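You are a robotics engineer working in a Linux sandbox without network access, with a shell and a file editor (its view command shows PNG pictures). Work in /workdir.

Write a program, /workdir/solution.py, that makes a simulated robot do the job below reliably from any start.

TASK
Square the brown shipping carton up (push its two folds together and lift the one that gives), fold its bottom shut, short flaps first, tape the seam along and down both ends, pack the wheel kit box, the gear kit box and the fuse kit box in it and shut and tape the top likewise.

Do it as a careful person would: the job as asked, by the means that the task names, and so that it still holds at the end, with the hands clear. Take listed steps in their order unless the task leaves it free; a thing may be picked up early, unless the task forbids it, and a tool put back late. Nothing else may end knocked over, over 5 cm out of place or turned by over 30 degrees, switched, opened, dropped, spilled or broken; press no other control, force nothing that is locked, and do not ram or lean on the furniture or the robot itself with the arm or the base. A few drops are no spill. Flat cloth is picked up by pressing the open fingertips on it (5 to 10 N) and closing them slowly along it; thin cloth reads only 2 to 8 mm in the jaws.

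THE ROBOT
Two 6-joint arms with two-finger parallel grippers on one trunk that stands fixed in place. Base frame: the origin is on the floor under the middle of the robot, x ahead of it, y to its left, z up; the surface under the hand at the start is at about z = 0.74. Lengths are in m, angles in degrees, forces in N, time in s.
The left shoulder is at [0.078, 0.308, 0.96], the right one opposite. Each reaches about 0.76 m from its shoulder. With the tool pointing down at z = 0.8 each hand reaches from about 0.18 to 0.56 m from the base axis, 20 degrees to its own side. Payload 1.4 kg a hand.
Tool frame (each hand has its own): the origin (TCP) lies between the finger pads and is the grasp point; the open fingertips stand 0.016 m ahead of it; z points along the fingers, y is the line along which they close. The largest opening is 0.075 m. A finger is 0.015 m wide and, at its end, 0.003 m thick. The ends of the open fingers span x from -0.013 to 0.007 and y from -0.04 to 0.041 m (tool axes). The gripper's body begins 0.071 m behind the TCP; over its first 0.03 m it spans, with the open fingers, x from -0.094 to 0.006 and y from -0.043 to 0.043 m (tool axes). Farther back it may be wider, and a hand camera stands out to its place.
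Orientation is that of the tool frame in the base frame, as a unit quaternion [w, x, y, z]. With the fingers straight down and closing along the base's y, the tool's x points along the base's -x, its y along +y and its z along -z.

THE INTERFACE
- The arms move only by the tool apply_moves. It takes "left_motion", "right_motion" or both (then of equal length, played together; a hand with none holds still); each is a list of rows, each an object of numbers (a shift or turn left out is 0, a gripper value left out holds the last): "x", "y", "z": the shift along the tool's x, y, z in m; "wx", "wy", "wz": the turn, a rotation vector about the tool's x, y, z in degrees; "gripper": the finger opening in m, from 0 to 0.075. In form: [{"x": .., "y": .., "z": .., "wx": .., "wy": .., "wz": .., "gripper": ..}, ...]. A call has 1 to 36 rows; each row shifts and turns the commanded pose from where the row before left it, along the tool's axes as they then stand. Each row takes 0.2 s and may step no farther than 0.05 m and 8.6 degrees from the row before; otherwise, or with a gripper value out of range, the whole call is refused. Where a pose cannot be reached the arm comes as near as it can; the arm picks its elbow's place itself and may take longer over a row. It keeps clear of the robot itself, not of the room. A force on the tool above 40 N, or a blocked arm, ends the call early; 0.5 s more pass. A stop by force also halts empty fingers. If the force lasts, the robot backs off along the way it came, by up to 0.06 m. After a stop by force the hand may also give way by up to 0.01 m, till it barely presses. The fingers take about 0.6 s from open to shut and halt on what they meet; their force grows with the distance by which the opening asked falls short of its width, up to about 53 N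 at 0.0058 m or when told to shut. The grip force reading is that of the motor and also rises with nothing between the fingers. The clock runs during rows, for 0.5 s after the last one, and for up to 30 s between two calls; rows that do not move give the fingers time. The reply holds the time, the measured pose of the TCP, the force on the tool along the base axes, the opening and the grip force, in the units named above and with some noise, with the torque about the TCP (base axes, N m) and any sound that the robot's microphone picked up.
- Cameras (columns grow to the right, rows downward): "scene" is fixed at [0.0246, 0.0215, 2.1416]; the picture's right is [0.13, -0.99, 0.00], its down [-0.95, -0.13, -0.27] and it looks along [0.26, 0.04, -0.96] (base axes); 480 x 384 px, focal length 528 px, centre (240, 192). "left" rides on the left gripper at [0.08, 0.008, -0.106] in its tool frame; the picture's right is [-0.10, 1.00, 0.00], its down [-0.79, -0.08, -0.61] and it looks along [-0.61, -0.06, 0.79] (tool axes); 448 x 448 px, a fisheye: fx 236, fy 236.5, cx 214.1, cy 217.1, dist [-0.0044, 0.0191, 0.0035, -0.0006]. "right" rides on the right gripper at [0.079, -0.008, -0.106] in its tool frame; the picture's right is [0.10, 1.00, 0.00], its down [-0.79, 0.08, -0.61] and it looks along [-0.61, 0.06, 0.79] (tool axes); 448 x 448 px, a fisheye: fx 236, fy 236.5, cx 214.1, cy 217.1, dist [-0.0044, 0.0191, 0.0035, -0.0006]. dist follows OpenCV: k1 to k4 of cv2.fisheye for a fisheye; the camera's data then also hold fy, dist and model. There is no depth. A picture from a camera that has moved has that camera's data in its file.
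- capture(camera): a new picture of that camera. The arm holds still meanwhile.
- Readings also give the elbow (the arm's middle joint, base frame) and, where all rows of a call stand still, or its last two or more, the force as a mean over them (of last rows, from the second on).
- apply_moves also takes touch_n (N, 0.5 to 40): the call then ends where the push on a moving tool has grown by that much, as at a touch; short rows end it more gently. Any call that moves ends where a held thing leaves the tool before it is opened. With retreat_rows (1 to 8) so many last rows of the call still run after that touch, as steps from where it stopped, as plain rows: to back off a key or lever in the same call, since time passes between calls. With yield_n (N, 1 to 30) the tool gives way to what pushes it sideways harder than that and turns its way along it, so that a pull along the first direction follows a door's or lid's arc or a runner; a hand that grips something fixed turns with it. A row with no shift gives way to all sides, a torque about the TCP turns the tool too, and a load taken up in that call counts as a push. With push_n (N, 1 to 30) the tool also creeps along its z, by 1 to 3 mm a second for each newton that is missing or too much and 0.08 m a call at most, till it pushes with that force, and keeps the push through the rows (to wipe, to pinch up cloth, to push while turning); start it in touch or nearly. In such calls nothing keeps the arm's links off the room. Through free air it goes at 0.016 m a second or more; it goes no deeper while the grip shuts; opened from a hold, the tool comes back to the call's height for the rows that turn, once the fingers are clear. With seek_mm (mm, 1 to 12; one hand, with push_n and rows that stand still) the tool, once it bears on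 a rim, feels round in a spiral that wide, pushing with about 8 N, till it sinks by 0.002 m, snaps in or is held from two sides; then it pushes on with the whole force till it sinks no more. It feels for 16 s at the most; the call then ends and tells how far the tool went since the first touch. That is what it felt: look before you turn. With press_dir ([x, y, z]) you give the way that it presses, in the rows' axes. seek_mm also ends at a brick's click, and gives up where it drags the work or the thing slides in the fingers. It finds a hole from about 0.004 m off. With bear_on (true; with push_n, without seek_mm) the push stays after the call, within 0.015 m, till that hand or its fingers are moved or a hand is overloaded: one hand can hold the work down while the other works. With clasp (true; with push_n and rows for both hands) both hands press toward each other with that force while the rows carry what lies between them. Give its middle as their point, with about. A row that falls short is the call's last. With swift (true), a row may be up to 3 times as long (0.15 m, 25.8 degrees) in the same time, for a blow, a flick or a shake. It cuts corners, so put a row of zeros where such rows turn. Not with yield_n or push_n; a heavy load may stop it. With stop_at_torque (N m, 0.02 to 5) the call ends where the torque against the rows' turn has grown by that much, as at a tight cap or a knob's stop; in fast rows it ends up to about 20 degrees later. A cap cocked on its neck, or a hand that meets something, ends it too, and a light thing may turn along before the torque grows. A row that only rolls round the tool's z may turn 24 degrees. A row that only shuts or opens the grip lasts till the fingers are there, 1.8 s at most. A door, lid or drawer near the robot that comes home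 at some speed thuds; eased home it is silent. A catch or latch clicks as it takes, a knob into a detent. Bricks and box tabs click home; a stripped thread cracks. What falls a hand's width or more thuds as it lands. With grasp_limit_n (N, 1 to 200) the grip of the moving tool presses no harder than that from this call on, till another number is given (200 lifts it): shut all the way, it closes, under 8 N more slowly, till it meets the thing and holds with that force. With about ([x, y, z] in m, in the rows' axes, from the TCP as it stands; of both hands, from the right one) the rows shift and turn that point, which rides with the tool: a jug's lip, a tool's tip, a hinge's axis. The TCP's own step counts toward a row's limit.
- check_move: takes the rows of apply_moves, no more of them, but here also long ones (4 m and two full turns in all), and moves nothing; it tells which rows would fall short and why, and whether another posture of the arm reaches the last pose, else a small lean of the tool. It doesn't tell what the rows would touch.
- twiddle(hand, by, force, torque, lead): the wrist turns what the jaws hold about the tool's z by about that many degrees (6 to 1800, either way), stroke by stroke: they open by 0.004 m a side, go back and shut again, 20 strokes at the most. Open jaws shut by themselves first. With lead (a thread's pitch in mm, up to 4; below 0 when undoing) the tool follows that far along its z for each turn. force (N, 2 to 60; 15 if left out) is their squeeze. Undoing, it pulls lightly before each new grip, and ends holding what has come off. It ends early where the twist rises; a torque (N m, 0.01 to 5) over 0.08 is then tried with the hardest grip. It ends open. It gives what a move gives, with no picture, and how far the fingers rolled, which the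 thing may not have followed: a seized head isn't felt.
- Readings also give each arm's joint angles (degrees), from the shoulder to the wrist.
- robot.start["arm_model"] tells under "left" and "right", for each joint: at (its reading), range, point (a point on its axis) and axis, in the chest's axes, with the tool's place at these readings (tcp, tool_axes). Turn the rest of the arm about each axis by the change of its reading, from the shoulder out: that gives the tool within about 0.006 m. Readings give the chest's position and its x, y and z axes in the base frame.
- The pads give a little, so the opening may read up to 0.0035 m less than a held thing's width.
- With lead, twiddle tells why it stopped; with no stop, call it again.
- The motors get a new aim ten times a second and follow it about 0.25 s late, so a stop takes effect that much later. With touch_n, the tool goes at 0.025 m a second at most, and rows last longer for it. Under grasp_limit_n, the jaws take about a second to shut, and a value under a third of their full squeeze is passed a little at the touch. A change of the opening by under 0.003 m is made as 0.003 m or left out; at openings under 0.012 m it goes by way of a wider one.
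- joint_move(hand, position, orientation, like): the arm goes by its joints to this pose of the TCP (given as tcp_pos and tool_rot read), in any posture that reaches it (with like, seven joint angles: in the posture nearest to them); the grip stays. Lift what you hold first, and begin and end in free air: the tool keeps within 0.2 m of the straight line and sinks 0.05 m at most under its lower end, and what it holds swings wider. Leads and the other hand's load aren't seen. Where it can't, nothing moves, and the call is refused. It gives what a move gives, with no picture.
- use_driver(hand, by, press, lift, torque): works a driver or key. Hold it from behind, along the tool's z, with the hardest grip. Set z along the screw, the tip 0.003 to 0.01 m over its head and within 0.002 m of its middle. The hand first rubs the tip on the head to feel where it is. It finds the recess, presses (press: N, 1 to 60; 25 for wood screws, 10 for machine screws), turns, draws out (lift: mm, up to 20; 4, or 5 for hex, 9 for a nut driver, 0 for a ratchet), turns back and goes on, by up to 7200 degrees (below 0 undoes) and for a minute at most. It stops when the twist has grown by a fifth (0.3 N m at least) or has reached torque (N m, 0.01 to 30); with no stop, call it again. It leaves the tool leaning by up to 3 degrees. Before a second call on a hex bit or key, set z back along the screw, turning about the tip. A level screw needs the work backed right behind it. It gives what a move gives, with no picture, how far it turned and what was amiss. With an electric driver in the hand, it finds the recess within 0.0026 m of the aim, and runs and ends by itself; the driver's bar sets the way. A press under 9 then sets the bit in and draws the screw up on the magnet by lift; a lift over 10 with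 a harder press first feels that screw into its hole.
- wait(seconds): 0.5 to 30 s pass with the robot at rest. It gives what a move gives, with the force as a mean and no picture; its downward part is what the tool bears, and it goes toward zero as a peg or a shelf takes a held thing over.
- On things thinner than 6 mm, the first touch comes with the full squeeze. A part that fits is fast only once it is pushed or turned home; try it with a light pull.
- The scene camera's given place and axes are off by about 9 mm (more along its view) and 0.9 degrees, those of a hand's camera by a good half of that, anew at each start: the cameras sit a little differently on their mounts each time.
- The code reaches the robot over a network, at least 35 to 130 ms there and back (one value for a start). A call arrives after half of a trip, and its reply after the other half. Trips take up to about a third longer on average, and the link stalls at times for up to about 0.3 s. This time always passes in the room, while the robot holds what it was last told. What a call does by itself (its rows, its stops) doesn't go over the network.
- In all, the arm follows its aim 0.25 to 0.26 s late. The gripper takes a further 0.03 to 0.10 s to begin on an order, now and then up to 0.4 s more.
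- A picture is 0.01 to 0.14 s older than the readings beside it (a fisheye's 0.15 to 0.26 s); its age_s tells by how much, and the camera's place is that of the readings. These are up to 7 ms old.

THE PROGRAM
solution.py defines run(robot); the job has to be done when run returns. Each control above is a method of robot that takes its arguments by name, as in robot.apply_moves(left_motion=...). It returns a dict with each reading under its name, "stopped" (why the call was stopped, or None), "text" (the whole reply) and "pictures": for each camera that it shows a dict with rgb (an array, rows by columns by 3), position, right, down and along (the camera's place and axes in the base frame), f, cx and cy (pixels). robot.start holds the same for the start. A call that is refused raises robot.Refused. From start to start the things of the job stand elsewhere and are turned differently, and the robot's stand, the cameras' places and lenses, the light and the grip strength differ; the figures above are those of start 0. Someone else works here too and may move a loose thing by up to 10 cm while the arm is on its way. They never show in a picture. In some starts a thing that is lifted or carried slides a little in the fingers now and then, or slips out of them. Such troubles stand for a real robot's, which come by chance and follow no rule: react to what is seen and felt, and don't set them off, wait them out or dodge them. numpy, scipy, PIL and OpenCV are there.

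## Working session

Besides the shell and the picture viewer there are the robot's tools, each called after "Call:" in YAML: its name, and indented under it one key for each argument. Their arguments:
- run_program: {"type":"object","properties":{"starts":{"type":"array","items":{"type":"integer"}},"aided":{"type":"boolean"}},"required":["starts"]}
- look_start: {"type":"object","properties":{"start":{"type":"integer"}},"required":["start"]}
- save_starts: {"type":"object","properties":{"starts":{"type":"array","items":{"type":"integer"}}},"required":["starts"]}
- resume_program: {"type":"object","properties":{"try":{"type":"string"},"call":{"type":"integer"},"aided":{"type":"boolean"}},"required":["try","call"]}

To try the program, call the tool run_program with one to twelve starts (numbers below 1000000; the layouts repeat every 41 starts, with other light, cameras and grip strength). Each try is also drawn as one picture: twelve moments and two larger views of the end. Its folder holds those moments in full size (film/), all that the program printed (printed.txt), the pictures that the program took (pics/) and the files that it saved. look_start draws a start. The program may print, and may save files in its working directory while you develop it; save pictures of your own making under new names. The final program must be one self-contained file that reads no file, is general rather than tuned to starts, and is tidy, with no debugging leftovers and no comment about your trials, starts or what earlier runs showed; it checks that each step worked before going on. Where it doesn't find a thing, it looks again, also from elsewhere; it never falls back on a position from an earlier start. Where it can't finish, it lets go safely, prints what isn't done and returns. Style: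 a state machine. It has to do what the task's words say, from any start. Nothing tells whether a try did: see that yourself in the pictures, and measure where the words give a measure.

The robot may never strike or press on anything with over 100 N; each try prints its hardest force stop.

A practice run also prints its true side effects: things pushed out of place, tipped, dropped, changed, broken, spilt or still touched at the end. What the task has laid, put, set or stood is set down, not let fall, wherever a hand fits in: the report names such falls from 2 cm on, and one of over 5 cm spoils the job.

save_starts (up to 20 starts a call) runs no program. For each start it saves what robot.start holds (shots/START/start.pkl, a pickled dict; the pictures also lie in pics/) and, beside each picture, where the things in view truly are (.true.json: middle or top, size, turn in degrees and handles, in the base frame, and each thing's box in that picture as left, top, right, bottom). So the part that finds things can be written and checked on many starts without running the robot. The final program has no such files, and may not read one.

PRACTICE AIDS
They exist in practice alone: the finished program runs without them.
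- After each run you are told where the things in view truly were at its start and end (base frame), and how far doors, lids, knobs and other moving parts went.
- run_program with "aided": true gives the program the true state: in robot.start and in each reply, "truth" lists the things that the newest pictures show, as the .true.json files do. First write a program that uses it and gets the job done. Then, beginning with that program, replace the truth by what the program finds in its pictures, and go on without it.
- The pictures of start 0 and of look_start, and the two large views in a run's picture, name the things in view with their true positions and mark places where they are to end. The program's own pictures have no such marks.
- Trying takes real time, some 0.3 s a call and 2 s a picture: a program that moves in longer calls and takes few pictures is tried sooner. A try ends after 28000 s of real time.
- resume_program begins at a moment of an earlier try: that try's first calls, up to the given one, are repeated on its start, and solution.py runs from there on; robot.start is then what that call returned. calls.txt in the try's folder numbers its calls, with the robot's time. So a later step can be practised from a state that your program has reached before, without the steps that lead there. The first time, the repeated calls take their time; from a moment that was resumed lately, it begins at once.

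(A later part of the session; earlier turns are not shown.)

```bash
cd /workdir && cat src/f_job.py dev2.py mk.sh sm.sh lg2.sh lib.py ed.py
```

```text
# ---------------------------------------------------------------- the job

SURVEY = {
    'left': [(16, 41, 49, 66, 58, 82), (22, 16, 136, -15, 45, 77), (-8, 2, 117, 65, 48, 97), (64, 1, 98, 78, 142, 82),
             (69, -29, 108, 72, 130, 59), (47, 14, 123, 21, 131, -51), (41, 29, 93, 69, 91, -89), (-8, 23, 77, 69, 45, -59)],
    'right': [(-31, 0, 146, 9, 54, 84), (39, -23, 120, 71, 141, 40), (-30, 44, 73, 77, 58, 46), (-6, 43, 40, 79, 115, 37),
              (13, 30, 88, 79, 127, -56), (30, 4, 115, 58, 128, -90), (9, 17, 76, 75, 59, -69), (-38, 24, 80, 65, 77, -67)]}
BERTHS = [(0.032, -0.03, 0.022, -3), (-0.033, 0.0, 0.0, 0), (0.032, 0.058, -0.023, 18)]
SIGHT = unit([-0.12, 0, 1])


class Job:
    """The state machine. Each state is a method that returns the next one; `decide` picks it by what was last seen."""

    def __init__(self, robot):
        self.rig, self.tries = Rig(robot), collections.Counter()
        self.carton, self.gun, self.kits = Carton(), Gun(), kits()
        self.taped, self.packed = 0, 0

    def run(self):
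        state = self.survey
        while state:
            state = state()

    def viewpoint(self, hand, target, turn=0, pitch=45, distance=0.36):
        R = down(azimuth(target - shoulder(hand)) + turn, pitch)
        return {hand: eased(hand, Pose(target - R @ (self.rig.arms[hand].mount.p + distance * SIGHT), R), target)}

    def survey(self):
        rig, views = self.rig, []
        for pair in zip(*SURVEY.values()):
            rig.move({hand: forward(hand, np.array(q, float)) for hand, q in zip(HANDS, pair)}, rest=1, **TRAVEL)
            views += [rig.view(hand) for hand in HANDS]
        errors, share = calibrate(views, {hand: arm.mount for hand, arm in rig.arms.items()})
        for hand, arm in rig.arms.items():
            arm.errors = errors[hand]
        for view in views:
            view.pose = camera_pose(view.hand, view.q, rig.arms[view.hand].mount, errors[view.hand])
        self.carton, self.gun, *self.kits = (thing.found(views) for thing in (self.carton, self.gun, *self.kits))
        self.mat, self.gun_home = np.median([kit.pose.p for kit in self.kits], 0), self.gun
        return self.look

    def place(self, step):
        x, y, _ = self.mat
        near, right = max(x - 0.135, 0.39), max(y - 0.44, -0.28)
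        return np.array({'spin': (x - 0.07, y - 0.35), 'square': (near, y - 0.385), 'fold': (near, min(y - 0.22, -0.05)),
                         'tape': (max(near, 0.435), min(y - 0.225, -0.1)), 'pack': (near, right),
                         'stage': (max(x - 0.155, 0.31), right + (0.225, 0.23, 0.28)[self.packed % 3]), 'gun': (max(x - 0.07, 0.42), y - 0.69)}[step])

    def astray(self, step, yaw, distance=0.02, turn=5):
        return (np.linalg.norm(self.carton.pose.p[:2] - self.place(step)) > distance
                or abs(wrap(self.carton.yaw - yaw, 360 if self.carton.spread < 10 else 180)) > turn)

    def look(self):
        centre = self.carton.pose.p * [1, 1, 0] + max(self.carton.pose.p[2], 0.83) * Z
        self.rig.move(self.viewpoint('left', centre) | self.viewpoint('right', centre, 25), grip=OPEN, rest=1, **TRAVEL)
        self.carton = self.carton.refined([self.rig.view(hand) for hand in HANDS])
        return self.decide

    def decide(self):
        carton = self.carton
        if carton.spread < 10:
            return self.lay if self.astray('square', 90) else self.open
        if carton.turns == 0 and abs(carton.spread - 90) > 5:
            return self.square
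        if self.taped == 2:
            return self.finish
        if carton.turns != (1, 3)[self.taped]:
            return self.tumble
        if self.taped and self.packed < 3:
            return self.pack
        return self.fold_short if min(carton.flaps[carton.upper(side)] for side in (Y, -Y)) < 83 else self.fold_long

    def lay(self):
        turn = wrap(90 - self.carton.yaw)
        self.carton = slide(self.rig, self.carton, self.place('spin' if abs(turn) > 40 else 'square'), np.clip(turn, -40, 40))
        return self.look

    def open(self):
        self.tries['open'] += 1
        self.carton = prise(self.rig, self.carton, min(16 + 4 * self.tries['open'], 28))
        return self.look

    def square(self):
        self.tries['square'] += 1
        self.carton = square(self.rig, self.carton, 135, 6 * self.tries['square'])
        return self.look

    def tumble(self):
        if self.carton.turns == 1 and self.astray('fold', 90, 0.06, 12):
            self.carton = shift(self.rig, self.carton, self.place('fold'), 90)
        else:
            self.carton = tumble(self.rig, self.carton, self.place('fold'))
        return self.look

    def pack(self):
        kit = self.kits[self.packed]
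        if self.astray('pack', 90, 0.03, 8):
            self.carton = shift(self.rig, self.carton, self.place('pack'), 90)
        elif not reachable({'right': carried(kit.headed(90).pose, grasp_of(kit, *BERTHS[self.packed][2:]), 0.015)}):
            self.rig.move(self.viewpoint('left', kit.pose.p, 0, 20, 0.3), grip=OPEN, rest=1, **TRAVEL)
            kit = kit.refined([self.rig.view('left')])
            self.kits[self.packed] = hand_over(self.rig, kit, self.place('stage'))
        else:
            self.rig.move(PARK | self.viewpoint('right', kit.pose.p, 0, 15, 0.34), grip=OPEN, rest=1, **TRAVEL)
            kit = kit.refined([self.rig.view('right')])
            self.kits[self.packed] = stow(self.rig, kit, self.carton, BERTHS[self.packed])
            self.packed += 1
        return self.look

    def fold_short(self):
        carton = self.carton
        fresh = [side for side in (-Y, Y) if carton.flaps[carton.upper(side)] < 30]
        if self.astray('fold', 90, 0.04, 10):
            self.carton = shift(self.rig, carton, self.place('fold'), 90)
        elif fresh:
            self.carton = crease(self.rig, carton, fresh[0], 0.5)
        else:
            self.carton = overfold(self.rig, carton, 8)
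        return self.look

    def fold_long(self):
        carton = self.carton
        fresh = [side for side in (-X, X) if carton.flaps[carton.upper(side)] < 40]
        if self.astray('tape', 125, 0.025, 7):
            self.carton = shift(self.rig, carton, self.place('tape'), 125)
        elif fresh:
            self.carton = crease(self.rig, carton, fresh[0], 4)
        else:
            return self.tape
        return self.look

    def find_gun(self):
        target = self.gun.pose.at((-0.02, 0, 0))
        self.rig.move(self.viewpoint('right', target, 0, 10, 0.3), grip={'right': 0.075}, rest=1, **TRAVEL)
        self.gun = self.gun.refined([self.rig.view('right')])

    def tape(self):
        rig = self.rig
        self.carton = hold_shut(rig, self.carton)
        self.find_gun()
        if not handy(self.gun, 3):
            way = np.r_[self.place('gun') - self.gun.pose.p[:2], 0]
            guns = (self.gun.moved(t * way, turn) for t in (0, 0.5, 1) for turn in range(0, 80 - round(self.gun.yaw), 5))
            self.gun = turn_gun(rig, self.gun, next(gun for gun in guns if handy(gun, 9)))
            self.find_gun()
        take_gun(rig, self.gun, TAPING_GRASP)
        above = {'right': eased('right', holding(self.gun.pose.shifted(0.15 * Z), TAPING_GRASP))}
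        rig.move(above, step=0.02)
        tape(rig, self.carton)
        rig.move(above, arc=True, step=0.04, turn=6)
        lay_gun(rig, self.gun, TAPING_GRASP)
        self.taped += 1
        return self.look

    def finish(self):
        if abs(wrap(self.gun.yaw - self.gun_home.yaw)) > 15:
            self.find_gun()
            self.gun = turn_gun(self.rig, self.gun, self.gun_home)


def run(robot):
    Job(robot).run()

# ---------------------------------------------------------------- development only
import pickle, base64, time, traceback, sys, types
_LOG = []
def log(*a):
    if not _LOG: _LOG.append(open('log.txt', 'w'))
    print(*a, file=_LOG[0], flush=True)
def f3(v): return '[' + ' '.join('%.3f' % a for a in v) + ']'
def f0(v): return '[' + ' '.join('%d' % round(a) for a in v) + ']'
D = types.SimpleNamespace(truth={}, job=None, looks=[], gauge=Pose([0, 0, -0.004], np.eye(3)), state='', true=None)
class Counted:
    def __init__(s, robot, n=0):
        s.robot, s.n, s.start, s.Refused = robot, n, robot.start, robot.Refused
    def __getattr__(s, name):
        f = getattr(s.robot, name)
        def call(**k):
            s.n += 1
            r = f(**k)
            if name == 'capture': D.truth.update({t['name']: t for t in r.get('truth') or []})
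            else:
                D.truth = {}
                extra = [l for l in r['text'].split('\n') if l and not l.startswith(('time', 'left_', 'right_', 'chest', 'left joints', 'right joints'))]
                if extra: log('   >> #%d' % s.n, ' | '.join(extra)[:200].replace('heard: ', '').replace('rip, ', 'r'))
            return r
        return call
def caller():
    f = sys._getframe(2)
    while f.f_code.co_name in ('move', 'send', '_send'): f = f.f_back
    return '%s:%d' % (f.f_code.co_name, f.f_lineno - f.f_code.co_firstlineno)
_send0 = Rig.send
def _send(g, orders, options):
    try: _send0(g, orders, options)
    finally:
        for h in orders:
            P, G = g.pose(h), orders[h][-1].goal
            log('  . #%d %s %s p%s e%s er%s F%s ff%s g%.0f' % (g.robot.n, caller(), h[0], f3(P.at(TIP)), f0((P.at(TIP) - G.at(TIP)) * 1000), f0(rotvec(P.R @ G.R.T)), f0(g.reading[h + '_force']), f0(G.wrench[:3]), 1000 * g.width(h)))
    if re.match(OPT.get('peek', '$'), caller()): peek(caller())
Rig.send = _send
NAMES = ('left', 'back', 'right', 'front')
def true_carton(prior):
    T = {k.replace('brown shipping carton', '').strip(): t for k, t in D.truth.items() if 'carton' in k}
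    c = prior.but(flaps=prior.flaps.copy()); known = np.zeros((2, 4), bool)
    for w, n in enumerate(NAMES):
        if n + ' wall' in T: c.spread = 180 - T[n + ' wall']['now'] if n == 'back' else T[n + ' wall']['now']
        for e, m in enumerate(('bottom', 'top')):
            if '%s %s flap' % (n, m) in T: c.flaps[e, w] = T['%s %s flap' % (n, m)]['now']; known[e, w] = True
    A, B = [], []
    for w, n in enumerate(NAMES):
        t = T.get('' if n == 'front' else n + ' wall')
        if t: A.append(c.wall(w).mean(0)); B.append(t['centre'])
        for e, m in enumerate(('bottom', 'top')):
            t = T.get('%s %s flap' % (n, m))
            if t: A += [c.flap(e, w).mean(0), c.flap(e, w)[:2].mean(0)]; B += [t['centre'], t['pivot']]
    if len(A) < 4: return None
    A, B = np.array(A), D.gauge.at(np.array(B)); R = Rotation.align_vectors(B - B.mean(0), A - A.mean(0))[0].as_matrix()
    return c.but(pose=Pose(B.mean(0) - R @ A.mean(0), R), known=known)
def true_thing(thing):
    if isinstance(thing, Carton): return true_carton(thing)
    t = D.truth.get('red tape gun' if isinstance(thing, Gun) else thing.name)
    if not t: return None
    p = np.array(t['centre']) - (0 if isinstance(thing, Gun) else thing.size[2] / 2) * Z
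    return thing.but(pose=D.gauge @ Pose(p, rot(Z, t['yaw'])), tilt=t['tilt'])
def tell(t):
    if t is None: return 'None'
    s = '%s y%.0f' % (f3(t.pose.p), t.yaw)
    if isinstance(t, Carton):
        tilt = math.degrees(math.acos(min(1, np.abs(t.pose.R[2]).max())))
        s += ' t%d%s sp%.0f ' % (t.turns, '+%.0f' % tilt if tilt > 1.5 else '', t.spread) + ''.join(f0(f) if np.abs(f).max() > 2.5 else '-' for f in t.flaps)
    return s + (' tilt%d' % t.tilt if getattr(t, 'tilt', 0) else '')
def peek(tag):
    D.job.rig.robot.capture(camera='scene'); t = true_carton(D.true or D.job.carton); D.true = t or D.true
    log('   peek', tag, tell(t))
def pack_view(v):
    return dict(png=cv2.imencode('.png', v.rgb)[1].tobytes(), hand=v.hand, q=v.q, p=v.pose.p, R=v.pose.R, focal=v.focal, centre=v.centre, lens=v.lens)
def dump(t): return t and dict(vars(t), pose=(t.pose.p, t.pose.R), cls=type(t).__name__)
def watch(cls, name):
    plain = getattr(cls, name)
    def method(self, views, *a, **k):
        if getattr(D, 'busy', 0): return plain(self, views, *a, **k)
        D.busy = 1; t0 = time.time()
        try: seen = plain(self, views, *a, **k)
        finally: D.busy = 0
        true = true_thing((D.true or self) if cls is Carton else self)
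        if cls is Carton and true: D.true = true
        D.looks.append(dict(state=D.state, n=D.job.rig.robot.n, how=name, views=[pack_view(v) for v in views] if name != 'found' or cls is Carton else None, prior=dump(self), seen=dump(seen), true=dump(true)))
        err = ''
        if true and seen:
            err = ' e%s %.0f' % (f0(1000 * (seen.pose.p - true.pose.p)[:2]), wrap(seen.yaw - true.yaw, 180))
            if cls is Carton and true.spread > 10: err += ' s%.0f f%s' % (seen.spread - true.spread, f0((seen.flaps - true.flaps)[true.turns // 2]))
        log('  %s %s %s%s fit%.2f' % (name[0], getattr(self, 'name', cls.__name__)[:3], tell(true) if true else '?' + tell(seen), err, seen.fit if seen else 0))
        if true and name == 'refined' and cls.__name__ in OPT.get('truth', '') and (cls is not Carton or true.spread > 10):
            if cls is Carton:
                R = rot(Z, true.yaw - 90) @ rot(Y, 90 * true.turns) @ Carton().pose.R
                return true.but(pose=Pose(true.pose.p, R)).rested()
            return true
        return seen
    setattr(cls, name, method)
for _c in (Carton, Gun, Kit):
    for _n in ('found', 'refined'): watch(_c, _n)
_view0 = Rig.view
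def _view(g, hand):
    v = _view0(g, hand)
    if D.state == 'survey': D.early = {**getattr(D, 'early', {}), **D.truth}; D.truth = dict(D.early)
    return v
Rig.view = _view
def gauge(job):
    P = [(t.pose.p, s.pose.p) for s in job.kits + [job.carton] * 3 for t in [true_thing(s)] if t and np.linalg.norm(t.pose.p - s.pose.p) < 0.04]
    if len(P) < 4: return
    A, B = (np.array(P)[:, k, :2] @ [1, 1j] for k in (0, 1)); w = np.angle(np.vdot(A - A.mean(), B - B.mean())); t = B.mean() - np.exp(1j * w) * A.mean()
    D.gauge = Pose([t.real, t.imag, -0.004], rot(Z, math.degrees(w))); log('  gauge %s %.1f' % (f3(D.gauge.p), math.degrees(w)))
def freeze(o):
    if isinstance(o, Pose): return ('#P', o.p, o.R, o.wrench)
    if isinstance(o, Order): return ('#O', [freeze(x) for x in o])
    if isinstance(o, (Thing, Arm, Rig, Job)): return ('#C', type(o).__name__, {k: freeze(v) for k, v in vars(o).items() if k not in ('robot', 'views')})
    if type(o) is dict: return {k: freeze(v) for k, v in o.items() if k not in ('pictures', 'truth')}
    if type(o) is list: return [freeze(x) for x in o]
    return o
def thaw(o):
    if type(o) is tuple and o and type(o[0]) is str:
        if o[0] == '#P': return Pose(*o[1:])
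        if o[0] == '#O': return Order(*thaw(o[1]))
        if o[0] == '#C':
            c = globals()[o[1]]; x = c.__new__(c); vars(x).update(thaw(o[2])); return x
    if type(o) is dict: return {k: thaw(v) for k, v in o.items()}
    if type(o) is list: return [thaw(x) for x in o]
    return o
def traced(name, f):
    @functools.wraps(f)
    def state(job):
        D.state = name; n = job.rig.robot.n
        if name not in ('look', 'decide'): log('== %s #%d t%.0f' % (name, n, job.rig.reading['time']))
        if name == 'decide' or name == 'look':
            pickle.dump(dict(job=freeze(job), n=n, state=name, gauge=freeze(D.gauge), true=freeze(D.true)), open('ck_%d.pkl' % n, 'wb'))
        if eval(OPT.get('stop', '0'), globals(), dict(job=job, state=name)): return None
        out = f(job)
        if name == 'survey': gauge(job)
        return out
    return state
def run(robot):
    if CHECKPOINT:
        ck = pickle.loads(base64.b64decode(CHECKPOINT)); init = Rig.__init__; Rig.__init__ = lambda g, r: None; job = Job(robot); Rig.__init__ = init; vars(job).update(vars(thaw(ck['job'])))
        job.rig.robot = Counted(robot, ck['n']); D.gauge, D.true = thaw(ck['gauge']), thaw(ck['true']); Job.survey = lambda j: getattr(j, ck['state'])
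    else: job = Job(Counted(robot))
    D.job = job
    for name in STATES:
        if hasattr(Job, name) and not (CHECKPOINT and name == 'survey'): setattr(Job, name, traced(name, getattr(Job, name)))
    try: job.run()
    except Exception: log('!!', [(x.name, x.lineno) for x in traceback.extract_tb(sys.exc_info()[2])][2:], repr(sys.exc_info()[1])[:200])
    log('== end #%d t%.0f' % (job.rig.robot.n, job.rig.reading['time']))
    pickle.dump(D.looks, open('looks.pkl', 'wb'))
STATES = 'survey look decide lay open square tumble pack fold_short fold_long tape finish recover give_up'.split()
#!/bin/bash
# mk.sh "dict(opts)" [ck.pkl] [patch.py]  -> dev solution.py
(cat src/?_*.py dev2.py; echo "OPT = ${1:-{\}}"; if [ -n "$2" ]; then echo "CHECKPOINT = '$(base64 -w0 $2)'"; else echo "CHECKPOINT = None"; fi; [ -n "$3" ] && cat $3) > solution.py
python3 -c "exec(open('solution.py').read())"; date
#!/bin/bash
# sm.sh [run prefix] [grep -v pattern] : short logs of the last run call
p=${1:-$(./last.sh | sed 's/.*runs.//;s/_.*//')}
for d in runs/${p}_*; do echo "#### $d"; grep -Ev "${2:-^  \. }" $d/log.txt | cut -c1-${3:-170}; done
#!/bin/bash
# lg2.sh regex [run] : short log plus the call lines that match
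d=${2:-$(./last.sh)}; awk -v r="$1" '!/^  \. /||$0~r' $d/log.txt | sed 's/^ *\. //;s/^ *//' | cut -c1-170
import pickle, sys, time, glob, os
for _f in ('a_arms','b_rig','c_calib','d_things'): exec(compile(open('/workdir/src/%s.py'%_f).read(),_f,'exec'))
def draw(view,things,s=2,rows=290,color=(0,255,0)):
    im=cv2.resize(view.rgb[:rows,:,::-1],None,fx=s,fy=s,interpolation=cv2.INTER_CUBIC)
    for k,t in enumerate(things):
        for v,u in view.project(t.seen(view)[0]).T: cv2.circle(im,(int((u+.5)*s*4),int((v+.5)*s*4)),3,[(0,255,0),(255,0,255),(255,255,0),(0,0,255),(255,0,0)][k%5],-1,cv2.LINE_AA,2)
    return im
from tools_view import grid
def unpack(d):
    v=View.__new__(View); v.rgb=cv2.imdecode(np.frombuffer(d['png'],np.uint8),1); v.hand=d['hand']; v.q=d['q']; v.pose=Pose(d['p'],d['R']); v.focal,v.centre,v.lens=d['focal'],d['centre'],d['lens']; return v
def thing(d):
    if d is None: return None
    c=globals()[d['cls']]; t=c.__new__(c); vars(t).update(d); t.pose=Pose(*d['pose']); return t
class F:
    def __init__(s,name): s.n='/workdir/'+name; s.s=open(s.n).read()
    def rep(s,a,b):
        assert s.s.count(a)>=1, 'missing: '+a
        s.s=s.s.replace(a,b); open(s.n,'w').write(s.s); return s
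    def cut(s,a,b,new):
        i=s.s.index(a); j=s.s.index(b,i+1) if b else len(s.s); s.s=s.s[:i]+new+s.s[j:]; open(s.n,'w').write(s.s); return s
```

```bash
cd /workdir && ls runs | tail -12 && ls runs/055_start32 && cat dry2.py | head -80
```

```text
045_start32
045_start6
046_start32
047_start32
048_start32
049_start32
050_start32
051_start32
052_start32
053_start32
054_start32
055_start32
calls.txt
ck_332.pkl
ck_337.pkl
ck_340.pkl
ck_352.pkl
ck_355.pkl
ck_366.pkl
ck_369.pkl
ck_374.pkl
ck_377.pkl
ck_381.pkl
ck_384.pkl
ck_396.pkl
ck_399.pkl
ck_411.pkl
ck_414.pkl
ck_447.pkl
ck_451.pkl
film
film.png
log.txt
looks.pkl
pics
printed.txt
solution.py
"""kinematic dry run of the job over layouts: reach and clearance per skill"""
import sys, pickle, glob, inspect, starts
for _f in sorted(glob.glob('src/?_*.py')): exec(compile(open(_f).read(),_f,'exec'))
exec(open('geo3.py').read().replace('0.043,z,0.004','0.040,z,0.003'))
SK=('slide','prise','square','tumble','shift','crease','overfold','hold_shut','turn_gun','take_gun','lay_gun','tape','hand_over','stow','look','find_gun','survey','pack')
class Stub:
    def __init__(s,n): s.start=pickle.load(open('shots/%d/start.pkl'%n,'rb'))
def where():
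    f=sys._getframe(2)
    while f:
        if f.f_code.co_name in SK:
            name='%s:%d'%(f.f_code.co_name,f.f_lineno)
            if f.f_code.co_name=='look': return name+'<'+where.last
            where.last=f.f_code.co_name; return name
        f=f.f_back
def gun_pts(P):
    L=[(x,-0.017,0,0.016) for x in (-0.14,-0.11,-0.08,-0.05)]+[(0.036+0.04*cos(a),0.009+0.04*sin(a),z,0.015) for a in range(0,360,45) for z in (-0.012,0.012)]+[(0.14,-0.0505,z,0.012) for z in (-0.015,0.015)]+[(0.12,-0.025,z,0.01) for z in (-0.018,0.018)]
    L=np.array(L); return np.c_[P.at(L[:,:3]),L[:,3]]
def panel_d(P,panels):
    out=[]
    for q in panels:
        a,b=q[1]-q[0],q[3]-q[0]; R=np.column_stack([unit(a),unit(b),unit(np.cross(a,b))])
        out.append(boxd(P,q.mean(0),np.array([np.linalg.norm(a)/2,np.linalg.norm(b)/2,0.0015]),R).min())
    return min(out)
def note(kind,v,extra=''):
    k=(note.at,kind)
    if k not in OUT or v<OUT[k][0]: OUT[k]=(v,extra+'/t%d'%JOB.carton.turns)
def orders(self,goals):
    out=[self.order]; note.at=where()
    for g in goals:
        q,m=inverse(self.hand,g); lim=np.minimum(q-JOINT_RANGE[:,0],JOINT_RANGE[:,1]-q)
        note('reach '+self.hand[0],m,'J%d'%(lim.argmin()+1) if lim.min()<=m+1e-9 else 'len'); out.append(Order(g,q,np.zeros(6),g))
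    return out
def send(self,orders,options):
    note.at=where(); S=self.secs=getattr(self,'secs',0)+0.6+0.2*len(next(iter(orders.values())))
    free=sys._getframe(1).f_locals['arc'] or note.at.startswith(('stow','hand_over'))
    C=JOB.carton.pose.at(JOB.carton.panels())+0.004*Z
    for row in zip(*orders.values()):
        for h,o in zip(orders,row): self.arms[h].order=o
        P={h:arm_pts(h,inverse(h,a.order.goal)[0],a.opening if a.opening else HELD.get(h,0))+[0,0,0.004,0] for h,a in self.arms.items()}
        G=None
        if HELD.get('gun') is not None: G=gun_pts(self.goal('right')@HELD['gun'].inverse())+[0,0,0.004,0]
        for h in orders:
            obs=dict(OBS); 
            if JOB.packed==3 or (h=='left' and note.at.startswith(('hand_over','pack'))): obs.pop('kits')
            d,k=clear(np.delete(P[h],[0,11],0),obs); note('room '+h[0],1000*d,k)
            if free: note('carton '+h[0],1000*panel_d(P[h],C))
            if note.at.startswith('overfold'): note('carton long '+h[0],1000*panel_d(P[h],C[[1,3,5,7,9,11]]))
            if note.at.startswith('crease'):
                L=sys._getframe(2).f_locals; e,w=JOB.carton.upper(L['side']); skip=[w,4+4*e+w] if h==L['hand'] else [(w+2)%4]
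                note('carton flaps %s%s'%(h[0],L['side'][:2].astype(int)),*min((1000*panel_d(P[h],C[k:k+1]),'p%d'%k) for k in range(12) if k not in skip))
            if G is None: note('gun '+h[0],1000*apart(P[h],gun_pts(JOB.gun.pose)+[0,0,0.004,0])) if 'gun' not in note.at else 0
        if G is not None:
            obs=dict(OBS); obs.pop('table')
            if JOB.packed==3: obs.pop('kits')
            d,k=clear(np.vstack([G,G[:3]]),obs); note('gunroom',1000*d,k); note('gunleft',1000*apart(G,P['left']))
            if free: note('guncarton',1000*panel_d(G,C))
        note('arms',1000*apart(P['left'],P['right']))
def grip(self,hand,opening,limit=200):
    self.arms[hand].opening=opening; f=sys._getframe(1)
    if f.f_code.co_name=='take_gun': HELD['gun']=f.f_locals['grasp']; HELD[hand]=0.022
    elif f.f_code.co_name=='take_kit': HELD[hand]=f.f_locals['kit'].size[1]
    elif opening: HELD.pop('gun',None); HELD.pop(hand,None)
    return HELD.get(hand,opening)
Arm.orders=orders; Rig.send=send; Rig.grip=grip; Rig.wait=lambda s,t:setattr(s,'secs',s.secs+t); Rig.view=lambda s,h:None
Thing.refined=Carton.refined=Kit.refined=Gun.refined=lambda s,*a,**k:s
def survey(self):
    for pair in zip(*SURVEY.values()): self.rig.move({hand: forward(hand, np.array(q, float)) for hand, q in zip(HANDS, pair)}, **TRAVEL)
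    self.mat,self.gun_home=np.r_[W,0],self.gun; return self.look
Job.survey=survey
LIM={'reach':2,'room':8,'carton':4,'gun':8,'gunroom':10,'gunleft':30,'guncarton':10,'arms':15}
def one(n):
    global OUT,JOB,OBS,HELD,W
    T=starts.things(n); W=T['wheel kit box']['centre'][:2]; OBS=room(W); OUT={}; HELD={}; JOB=Job(Stub(n))
    c=T['brown shipping carton back wall']; u=rot(Z,-90)@c['axis']; rnd=np.random.default_rng(n)
    JOB.carton=JOB.carton.moved((np.array(c['centre'])+0.075*u)*[1,1,0],azimuth(u)-90)
    g=T.get('red tape gun',dict(centre=[W[0]+rnd.uniform(0,0.08),W[1]-rnd.uniform(0.69,0.74),0],yaw=rnd.uniform(-5,25))); JOB.gun=JOB.gun.moved(np.array(g['centre'])*[1,1,0],g['yaw'])
    JOB.kits=[k.moved(np.array(T[k.name]['centre'])*[1,1,0],-90) for k in JOB.kits]
    state=JOB.survey; k=0
    try:
```

View /workdir/runs/055_start32/film.png

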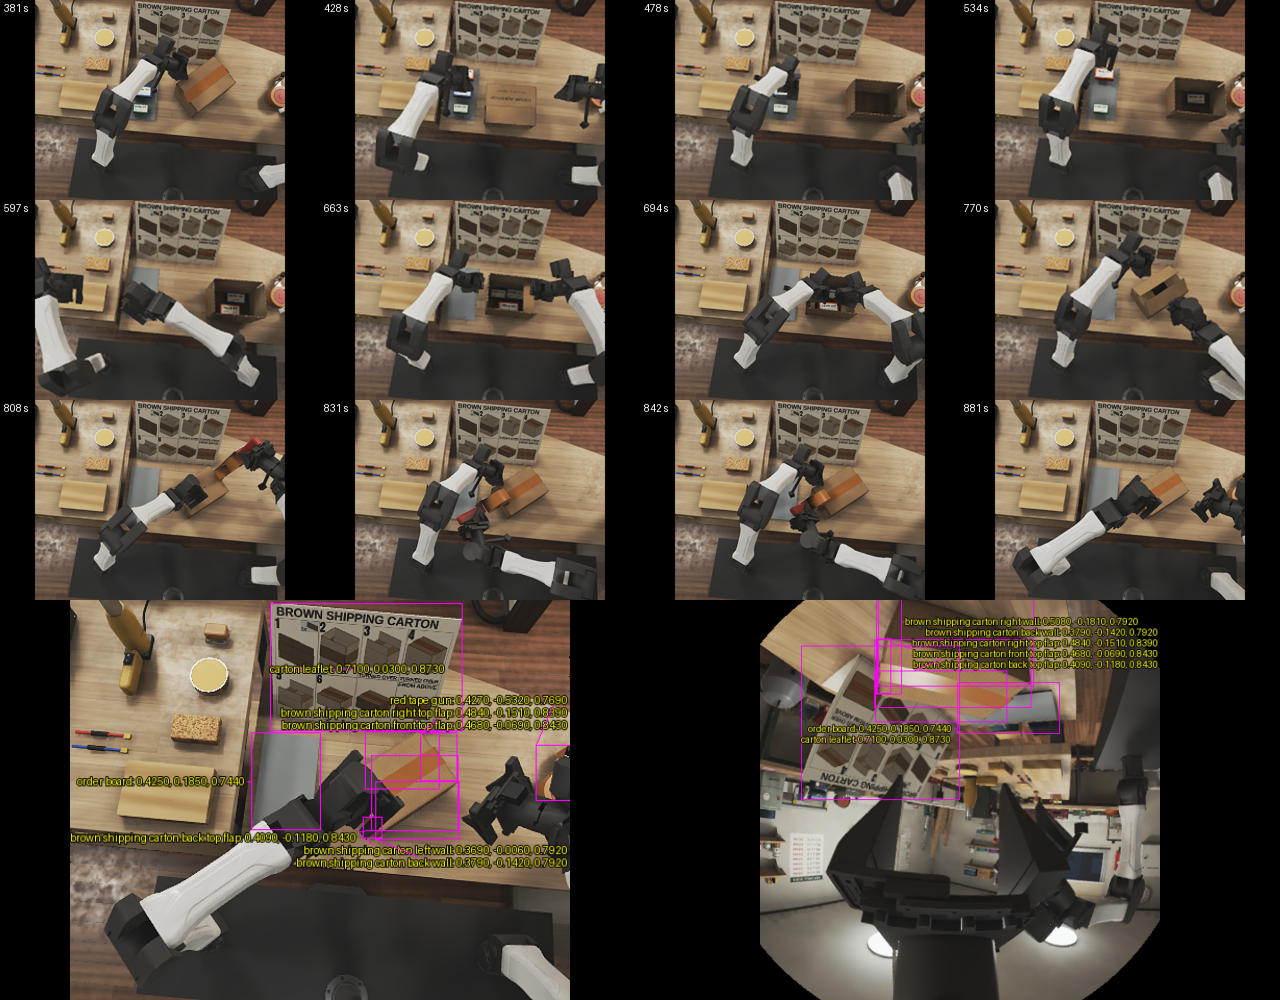

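```bash
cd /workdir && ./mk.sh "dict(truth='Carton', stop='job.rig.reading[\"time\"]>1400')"
```

```text
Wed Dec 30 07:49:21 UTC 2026
```

Call:
run_program:
  starts: [6,2,19,7]
  aided: true

```text
start 6: the program ran to its end; ended at 332 s after 161 calls; force stops 0; side effects: order carton back bottom is still touched; order gun is still touched; picture: runs/056_start6/film.png
truly, at the start (base frame, m): brown shipping carton middle [0.35, -0.13, 0.742], turned -76.0 degrees; wheel kit box middle [0.375, 0.235, 0.765], turned -90.0 degrees; brown shipping carton inside top [0.306, -0.14, 0.818], turned -76.0 degrees; gear kit box middle [0.467, 0.235, 0.768], turned -90.0 degrees; fuse kit box middle [0.287, 0.235, 0.762], turned -90.0 degrees; brown shipping carton left bottom flap middle [0.259, -0.115, 0.748], turned to 0.0 degrees (shut 90.0, open 0.0); brown shipping carton left wall middle [0.342, -0.095, 0.748], turned to 2.0 degrees (shut 90.0, open 0.0); brown shipping carton front bottom flap middle [0.263, -0.15, 0.742], turned to 0.0 degrees (shut 90.0, open 0.0); order board middle [0.375, 0.235, 0.744], turned -90.0 degrees; brown shipping carton left top flap middle [0.424, -0.076, 0.748], turned to 0.0 degrees (shut 90.0, open 0.0); brown shipping carton front top flap middle [0.436, -0.109, 0.742], turned to 0.0 degrees (shut 90.0, open 0.0); brown shipping carton back wall middle [0.385, -0.275, 0.751], turned to 178.0 degrees (shut 90.0, open 0.0); brown shipping carton back bottom flap middle [0.298, -0.296, 0.751], turned to 0.0 degrees (shut 90.0, open 0.0); brown shipping carton back top flap middle [0.471, -0.255, 0.751], turned to 0.0 degrees (shut 90.0, open 0.0); sanding block middle [0.46, 0.45, 0.865], turned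 -90.0 degrees; oak board middle [0.3, 0.49, 0.865], turned -90.0 degrees
truly, at the end (base frame, m): brown shipping carton middle [0.36, -0.154, 0.866], turned -53.0 degrees; wheel kit box middle [0.375, 0.235, 0.765], turned -90.0 degrees; brown shipping carton inside top [0.422, -0.109, 0.911], turned -53.0 degrees; gear kit box middle [0.467, 0.235, 0.768], turned -90.0 degrees; fuse kit box middle [0.287, 0.235, 0.762], turned -90.0 degrees; brown shipping carton left bottom flap middle [0.378, -0.053, 0.908], turned to 98.4 degrees (shut 90.0, open 0.0); brown shipping carton back bottom flap middle [0.456, -0.091, 0.917], turned to 90.5 degrees (shut 90.0, open 0.0); red tape gun middle [0.31, 0.023, 1.051], turned -53.0 degrees; brown shipping carton back wall middle [0.487, -0.068, 0.866], turned to 92.5 degrees (shut 90.0, open 0.0); brown shipping carton left wall middle [0.357, -0.021, 0.866], turned to 87.5 degrees (shut 90.0, open 0.0); brown shipping carton front bottom flap middle [0.391, -0.132, 0.917], turned to 90.5 degrees (shut 90.0, open 0.0); brown shipping carton right bottom flap middle [0.469, -0.17, 0.908], turned to 97.5 degrees (shut 90.0, open 0.0); brown shipping carton back top flap middle [0.487, -0.068, 0.778], turned to 0.0 degrees (shut 90.0, open 0.0); brown shipping carton left top flap middle [0.357, -0.021, 0.781], turned to -0.0 degrees (shut 90.0, open 0.0); brown shipping carton right wall middle [0.49, -0.201, 0.866], turned to 87.5 degrees (shut 90.0, open 0.0); brown shipping carton front top flap middle [0.361, -0.154, 0.778], turned to 1.6 degrees (shut 90.0, open 0.0)
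truly, parts that move: brown shipping carton left bottom flap turns from 90 (shut) to 0 (open) degrees: 0 at the start, 0 to 162.8 on the way, 98.4 at the end; brown shipping carton left wall turns from 90 (shut) to 0 (open) degrees: 2 at the start, 2 to 135 on the way, 87.5 at the end; brown shipping carton front bottom flap turns from 90 (shut) to 0 (open) degrees: 0 at the start, -1 to 90.5 on the way, 90.5 at the end; brown shipping carton left top flap turns from 90 (shut) to 0 (open) degrees: 0 at the start, 0 to 0 on the way, -0 at the end; brown shipping carton front top flap turns from 90 (shut) to 0 (open) degrees: 0 at the start, -1.3 to 4 on the way, 1.6 at the end; brown shipping carton back wall turns from 90 (shut) to 0 (open) degrees: 178 at the start, 45 to 178 on the way, 92.5 at the end; brown shipping carton back bottom flap turns from 90 (shut) to 0 (open) degrees: 0 at the start, -7.7 to 90.6 on the way, 90.5 at the end; brown shipping carton back top flap turns from 90 (shut) to 0 (open) degrees: 0 at the start, -0.9 to 1.9 on the way, 0 at the end

start 2: the program ran to its end; ended at 85 s after 41 calls; force stops 1, the hardest at 40 N; side effects: none; picture: runs/056_start2/film.png
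truly, at the start (base frame, m): brown shipping carton middle [0.503, -0.281, 0.742], turned -78.0 degrees; wheel kit box middle [0.525, 0.085, 0.765], turned -90.0 degrees; brown shipping carton inside top [0.459, -0.291, 0.818], turned -78.0 degrees; gear kit box middle [0.617, 0.085, 0.768], turned -90.0 degrees; fuse kit box middle [0.437, 0.085, 0.762], turned -90.0 degrees; oak board middle [0.45, 0.34, 0.865], turned -90.0 degrees; brown shipping carton left bottom flap middle [0.412, -0.265, 0.748], turned to 0.0 degrees (shut 90.0, open 0.0); brown shipping carton front bottom flap middle [0.416, -0.3, 0.742], turned to 0.0 degrees (shut 90.0, open 0.0); brown shipping carton left wall middle [0.495, -0.247, 0.748], turned to 2.0 degrees (shut 90.0, open 0.0); battery lead middle [0.544, 0.523, 0.854], turned -90.0 degrees; brown shipping carton back bottom flap middle [0.448, -0.447, 0.751], turned to 0.0 degrees (shut 90.0, open 0.0); battery lead middle [0.58, 0.523, 0.854], turned -90.0 degrees; brown shipping carton left top flap middle [0.578, -0.229, 0.748], turned to 0.0 degrees (shut 90.0, open 0.0); sanding block middle [0.61, 0.3, 0.865], turned -90.0 degrees; brown shipping carton front top flap middle [0.589, -0.262, 0.742], turned to 0.0 degrees (shut 90.0, open 0.0); brown shipping carton back wall middle [0.535, -0.428, 0.751], turned to 178.0 degrees (shut 90.0, open 0.0)
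truly, at the end (base frame, m): brown shipping carton middle [0.411, -0.249, 0.742], turned -88.0 degrees; wheel kit box middle [0.525, 0.085, 0.765], turned -90.0 degrees; brown shipping carton inside top [0.366, -0.251, 0.818], turned -88.0 degrees; gear kit box middle [0.617, 0.085, 0.768], turned -90.0 degrees; brown shipping carton left wall middle [0.41, -0.214, 0.748], turned to 2.0 degrees (shut 90.0, open 0.0); brown shipping carton right bottom flap middle [0.333, -0.437, 0.744], turned to -0.0 degrees (shut 90.0, open 0.0); brown shipping carton back wall middle [0.417, -0.399, 0.751], turned to 178.0 degrees (shut 90.0, open 0.0); brown shipping carton left bottom flap middle [0.325, -0.217, 0.748], turned to 0.0 degrees (shut 90.0, open 0.0); brown shipping carton left top flap middle [0.494, -0.211, 0.748], turned to 0.0 degrees (shut 90.0, open 0.0); brown shipping carton back bottom flap middle [0.328, -0.402, 0.751], turned to 0.0 degrees (shut 90.0, open 0.0); brown shipping carton front bottom flap middle [0.322, -0.252, 0.742], turned to 0.0 degrees (shut 90.0, open 0.0); brown shipping carton back top flap middle [0.505, -0.395, 0.751], turned to 0.0 degrees (shut 90.0, open 0.0); brown shipping carton front top flap middle [0.5, -0.245, 0.742], turned to 0.0 degrees (shut 90.0, open 0.0); red tape gun middle [0.59, -0.645, 0.769], turned 6.0 degrees; order board middle [0.525, 0.085, 0.744], turned -90.0 degrees; carton leaflet middle [0.793, -0.049, 0.873], turned -86.0 degrees
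truly, parts that move: brown shipping carton left bottom flap turns from 90 (shut) to 0 (open) degrees: 0 at the start, 0 to 0 on the way, 0 at the end; brown shipping carton front bottom flap turns from 90 (shut) to 0 (open) degrees: 0 at the start, 0 to 0 on the way, 0 at the end; brown shipping carton left wall turns from 90 (shut) to 0 (open) degrees: 2 at the start, 2 to 2 on the way, 2 at the end; brown shipping carton back bottom flap turns from 90 (shut) to 0 (open) degrees: 0 at the start, 0 to 0 on the way, 0 at the end; brown shipping carton left top flap turns from 90 (shut) to 0 (open) degrees: 0 at the start, 0 to 0 on the way, 0 at the end; brown shipping carton front top flap turns from 90 (shut) to 0 (open) degrees: 0 at the start, 0 to 0 on the way, 0 at the end; brown shipping carton back wall turns from 90 (shut) to 0 (open) degrees: 178 at the start, 178 to 178 on the way, 178 at the end; brown shipping carton back top flap turns from 90 (shut) to 0 (open) degrees: 0 at the start, 0 to 0 on the way, 0 at the end

start 19: the program ran to its end; ended at 0 s after 1 calls; force stops 0; side effects: none; picture: runs/056_start19/film.png
truly, at the start (base frame, m): brown shipping carton middle [0.541, -0.23, 0.742], turned -100.0 degrees; wheel kit box middle [0.575, 0.135, 0.765], turned -90.0 degrees; brown shipping carton inside top [0.497, -0.222, 0.818], turned -100.0 degrees; gear kit box middle [0.667, 0.135, 0.768], turned -90.0 degrees; fuse kit box middle [0.487, 0.135, 0.762], turned -90.0 degrees; oak board middle [0.5, 0.39, 0.865], turned -90.0 degrees; brown shipping carton front bottom flap middle [0.454, -0.214, 0.742], turned to 0.0 degrees (shut 90.0, open 0.0); brown shipping carton left bottom flap middle [0.464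, -0.18, 0.748], turned to 0.0 degrees (shut 90.0, open 0.0); brown shipping carton back bottom flap middle [0.427, -0.362, 0.751], turned to 0.0 degrees (shut 90.0, open 0.0); brown shipping carton right bottom flap middle [0.425, -0.397, 0.744], turned to -0.0 degrees (shut 90.0, open 0.0); brown shipping carton left wall middle [0.547, -0.195, 0.748], turned to 2.0 degrees (shut 90.0, open 0.0); brown shipping carton back wall middle [0.514, -0.377, 0.751], turned to 178.0 degrees (shut 90.0, open 0.0); battery lead middle [0.594, 0.573, 0.854], turned -90.0 degrees; battery lead middle [0.63, 0.573, 0.854], turned -90.0 degrees; sanding block middle [0.66, 0.35, 0.865], turned -90.0 degrees; brown shipping carton left top flap middle [0.631, -0.211, 0.748], turned to 0.0 degrees (shut 90.0, open 0.0)
truly, at the end (base frame, m): brown shipping carton middle [0.541, -0.23, 0.742], turned -100.0 degrees; wheel kit box middle [0.575, 0.135, 0.765], turned -90.0 degrees; brown shipping carton inside top [0.497, -0.222, 0.818], turned -100.0 degrees; gear kit box middle [0.667, 0.135, 0.768], turned -90.0 degrees; fuse kit box middle [0.487, 0.135, 0.762], turned -90.0 degrees; oak board middle [0.5, 0.39, 0.865], turned -90.0 degrees; brown shipping carton front bottom flap middle [0.454, -0.214, 0.742], turned to 0.0 degrees (shut 90.0, open 0.0); brown shipping carton left bottom flap middle [0.464, -0.18, 0.748], turned to 0.0 degrees (shut 90.0, open 0.0); brown shipping carton back bottom flap middle [0.427, -0.362, 0.751], turned to 0.0 degrees (shut 90.0, open 0.0); brown shipping carton right bottom flap middle [0.425, -0.397, 0.744], turned to -0.0 degrees (shut 90.0, open 0.0); brown shipping carton left wall middle [0.547, -0.195, 0.748], turned to 2.0 degrees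 (shut 90.0, open 0.0); brown shipping carton back wall middle [0.514, -0.377, 0.751], turned to 178.0 degrees (shut 90.0, open 0.0); battery lead middle [0.594, 0.573, 0.854], turned -90.0 degrees; battery lead middle [0.63, 0.573, 0.854], turned -90.0 degrees; sanding block middle [0.66, 0.35, 0.865], turned -90.0 degrees; brown shipping carton left top flap middle [0.631, -0.211, 0.748], turned to 0.0 degrees (shut 90.0, open 0.0)
truly, parts that move: brown shipping carton front bottom flap turns from 90 (shut) to 0 (open) degrees: 0 at the start, 0 to 0 on the way, 0 at the end; brown shipping carton left bottom flap turns from 90 (shut) to 0 (open) degrees: 0 at the start, 0 to 0 on the way, 0 at the end; brown shipping carton back bottom flap turns from 90 (shut) to 0 (open) degrees: 0 at the start, 0 to 0 on the way, 0 at the end; brown shipping carton right bottom flap turns from 90 (shut) to 0 (open) degrees: -0 at the start, -0 to -0 on the way, -0 at the end; brown shipping carton left wall turns from 90 (shut) to 0 (open) degrees: 2 at the start, 2 to 2 on the way, 2 at the end; brown shipping carton back wall turns from 90 (shut) to 0 (open) degrees: 178 at the start, 178 to 178 on the way, 178 at the end; brown shipping carton left top flap turns from 90 (shut) to 0 (open) degrees: 0 at the start, 0 to 0 on the way, 0 at the end

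start 7: the program ran to its end; ended at 300 s after 151 calls; force stops 0; side effects: order carton back bottom is still touched; order carton front bottom is still touched; order gun is still touched; picture: runs/056_start7/film.png
truly, at the start (base frame, m): brown shipping carton middle [0.381, -0.137, 0.742], turned -95.0 degrees; wheel kit box middle [0.425, 0.235, 0.765], turned -90.0 degrees; brown shipping carton inside top [0.336, -0.133, 0.818], turned -95.0 degrees; gear kit box middle [0.517, 0.235, 0.768], turned -90.0 degrees; fuse kit box middle [0.337, 0.235, 0.762], turned -90.0 degrees; brown shipping carton left bottom flap middle [0.299, -0.094, 0.748], turned to 0.0 degrees (shut 90.0, open 0.0); brown shipping carton front bottom flap middle [0.292, -0.129, 0.742], turned to 0.0 degrees (shut 90.0, open 0.0); brown shipping carton left wall middle [0.384, -0.102, 0.748], turned to 2.0 degrees (shut 90.0, open 0.0); brown shipping carton back bottom flap middle [0.279, -0.278, 0.751], turned to 0.0 degrees (shut 90.0, open 0.0); brown shipping carton left top flap middle [0.468, -0.11, 0.748], turned to 0.0 degrees (shut 90.0, open 0.0); brown shipping carton front top flap middle [0.469, -0.145, 0.742], turned to 0.0 degrees (shut 90.0, open 0.0); order board middle [0.425, 0.235, 0.744], turned -90.0 degrees; brown shipping carton back wall middle [0.367, -0.286, 0.751], turned to 178.0 degrees (shut 90.0, open 0.0); brown shipping carton back top flap middle [0.456, -0.294, 0.751], turned to 0.0 degrees (shut 90.0, open 0.0); oak board middle [0.35, 0.49, 0.865], turned -90.0 degrees; sanding block middle [0.51, 0.45, 0.865], turned -90.0 degrees
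truly, at the end (base frame, m): brown shipping carton middle [0.348, -0.154, 0.866], turned -55.0 degrees; wheel kit box middle [0.425, 0.235, 0.765], turned -90.0 degrees; brown shipping carton inside top [0.41, -0.11, 0.911], turned -55.0 degrees; gear kit box middle [0.517, 0.235, 0.768], turned -90.0 degrees; fuse kit box middle [0.337, 0.235, 0.762], turned -90.0 degrees; brown shipping carton left bottom flap middle [0.368, -0.053, 0.908], turned to 98.4 degrees (shut 90.0, open 0.0); brown shipping carton front bottom flap middle [0.379, -0.132, 0.92], turned to 86.2 degrees (shut 90.0, open 0.0); red tape gun middle [0.424, -0.48, 0.895], turned 28.0 degrees; brown shipping carton back bottom flap middle [0.446, -0.093, 0.919], turned to 87.1 degrees (shut 90.0, open 0.0); brown shipping carton left wall middle [0.348, -0.021, 0.866], turned to 87.5 degrees (shut 90.0, open 0.0); brown shipping carton back wall middle [0.477, -0.071, 0.866], turned to 92.5 degrees (shut 90.0, open 0.0); brown shipping carton right bottom flap middle [0.456, -0.172, 0.908], turned to 97.7 degrees (shut 90.0, open 0.0); brown shipping carton left top flap middle [0.348, -0.021, 0.782], turned to 0.0 degrees (shut 90.0, open 0.0); brown shipping carton front top flap middle [0.348, -0.154, 0.778], turned to 1.0 degrees (shut 90.0, open 0.0); brown shipping carton right wall middle [0.477, -0.204, 0.866], turned to 87.5 degrees (shut 90.0, open 0.0); brown shipping carton back top flap middle [0.476, -0.071, 0.778], turned to 1.1 degrees (shut 90.0, open 0.0)
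truly, parts that move: brown shipping carton left bottom flap turns from 90 (shut) to 0 (open) degrees: 0 at the start, 0 to 162.8 on the way, 98.4 at the end; brown shipping carton front bottom flap turns from 90 (shut) to 0 (open) degrees: 0 at the start, -1.3 to 90.5 on the way, 86.2 at the end; brown shipping carton left wall turns from 90 (shut) to 0 (open) degrees: 2 at the start, 2 to 135 on the way, 87.5 at the end; brown shipping carton back bottom flap turns from 90 (shut) to 0 (open) degrees: 0 at the start, -1.2 to 90.7 on the way, 87.1 at the end; brown shipping carton left top flap turns from 90 (shut) to 0 (open) degrees: 0 at the start, 0 to 0 on the way, 0 at the end; brown shipping carton front top flap turns from 90 (shut) to 0 (open) degrees: 0 at the start, -0.8 to 3.9 on the way, 1 at the end; brown shipping carton back wall turns from 90 (shut) to 0 (open) degrees: 178 at the start, 45 to 178 on the way, 92.5 at the end; brown shipping carton back top flap turns from 90 (shut) to 0 (open) degrees: 0 at the start, -0.1 to 1.5 on the way, 1.1 at the end
```

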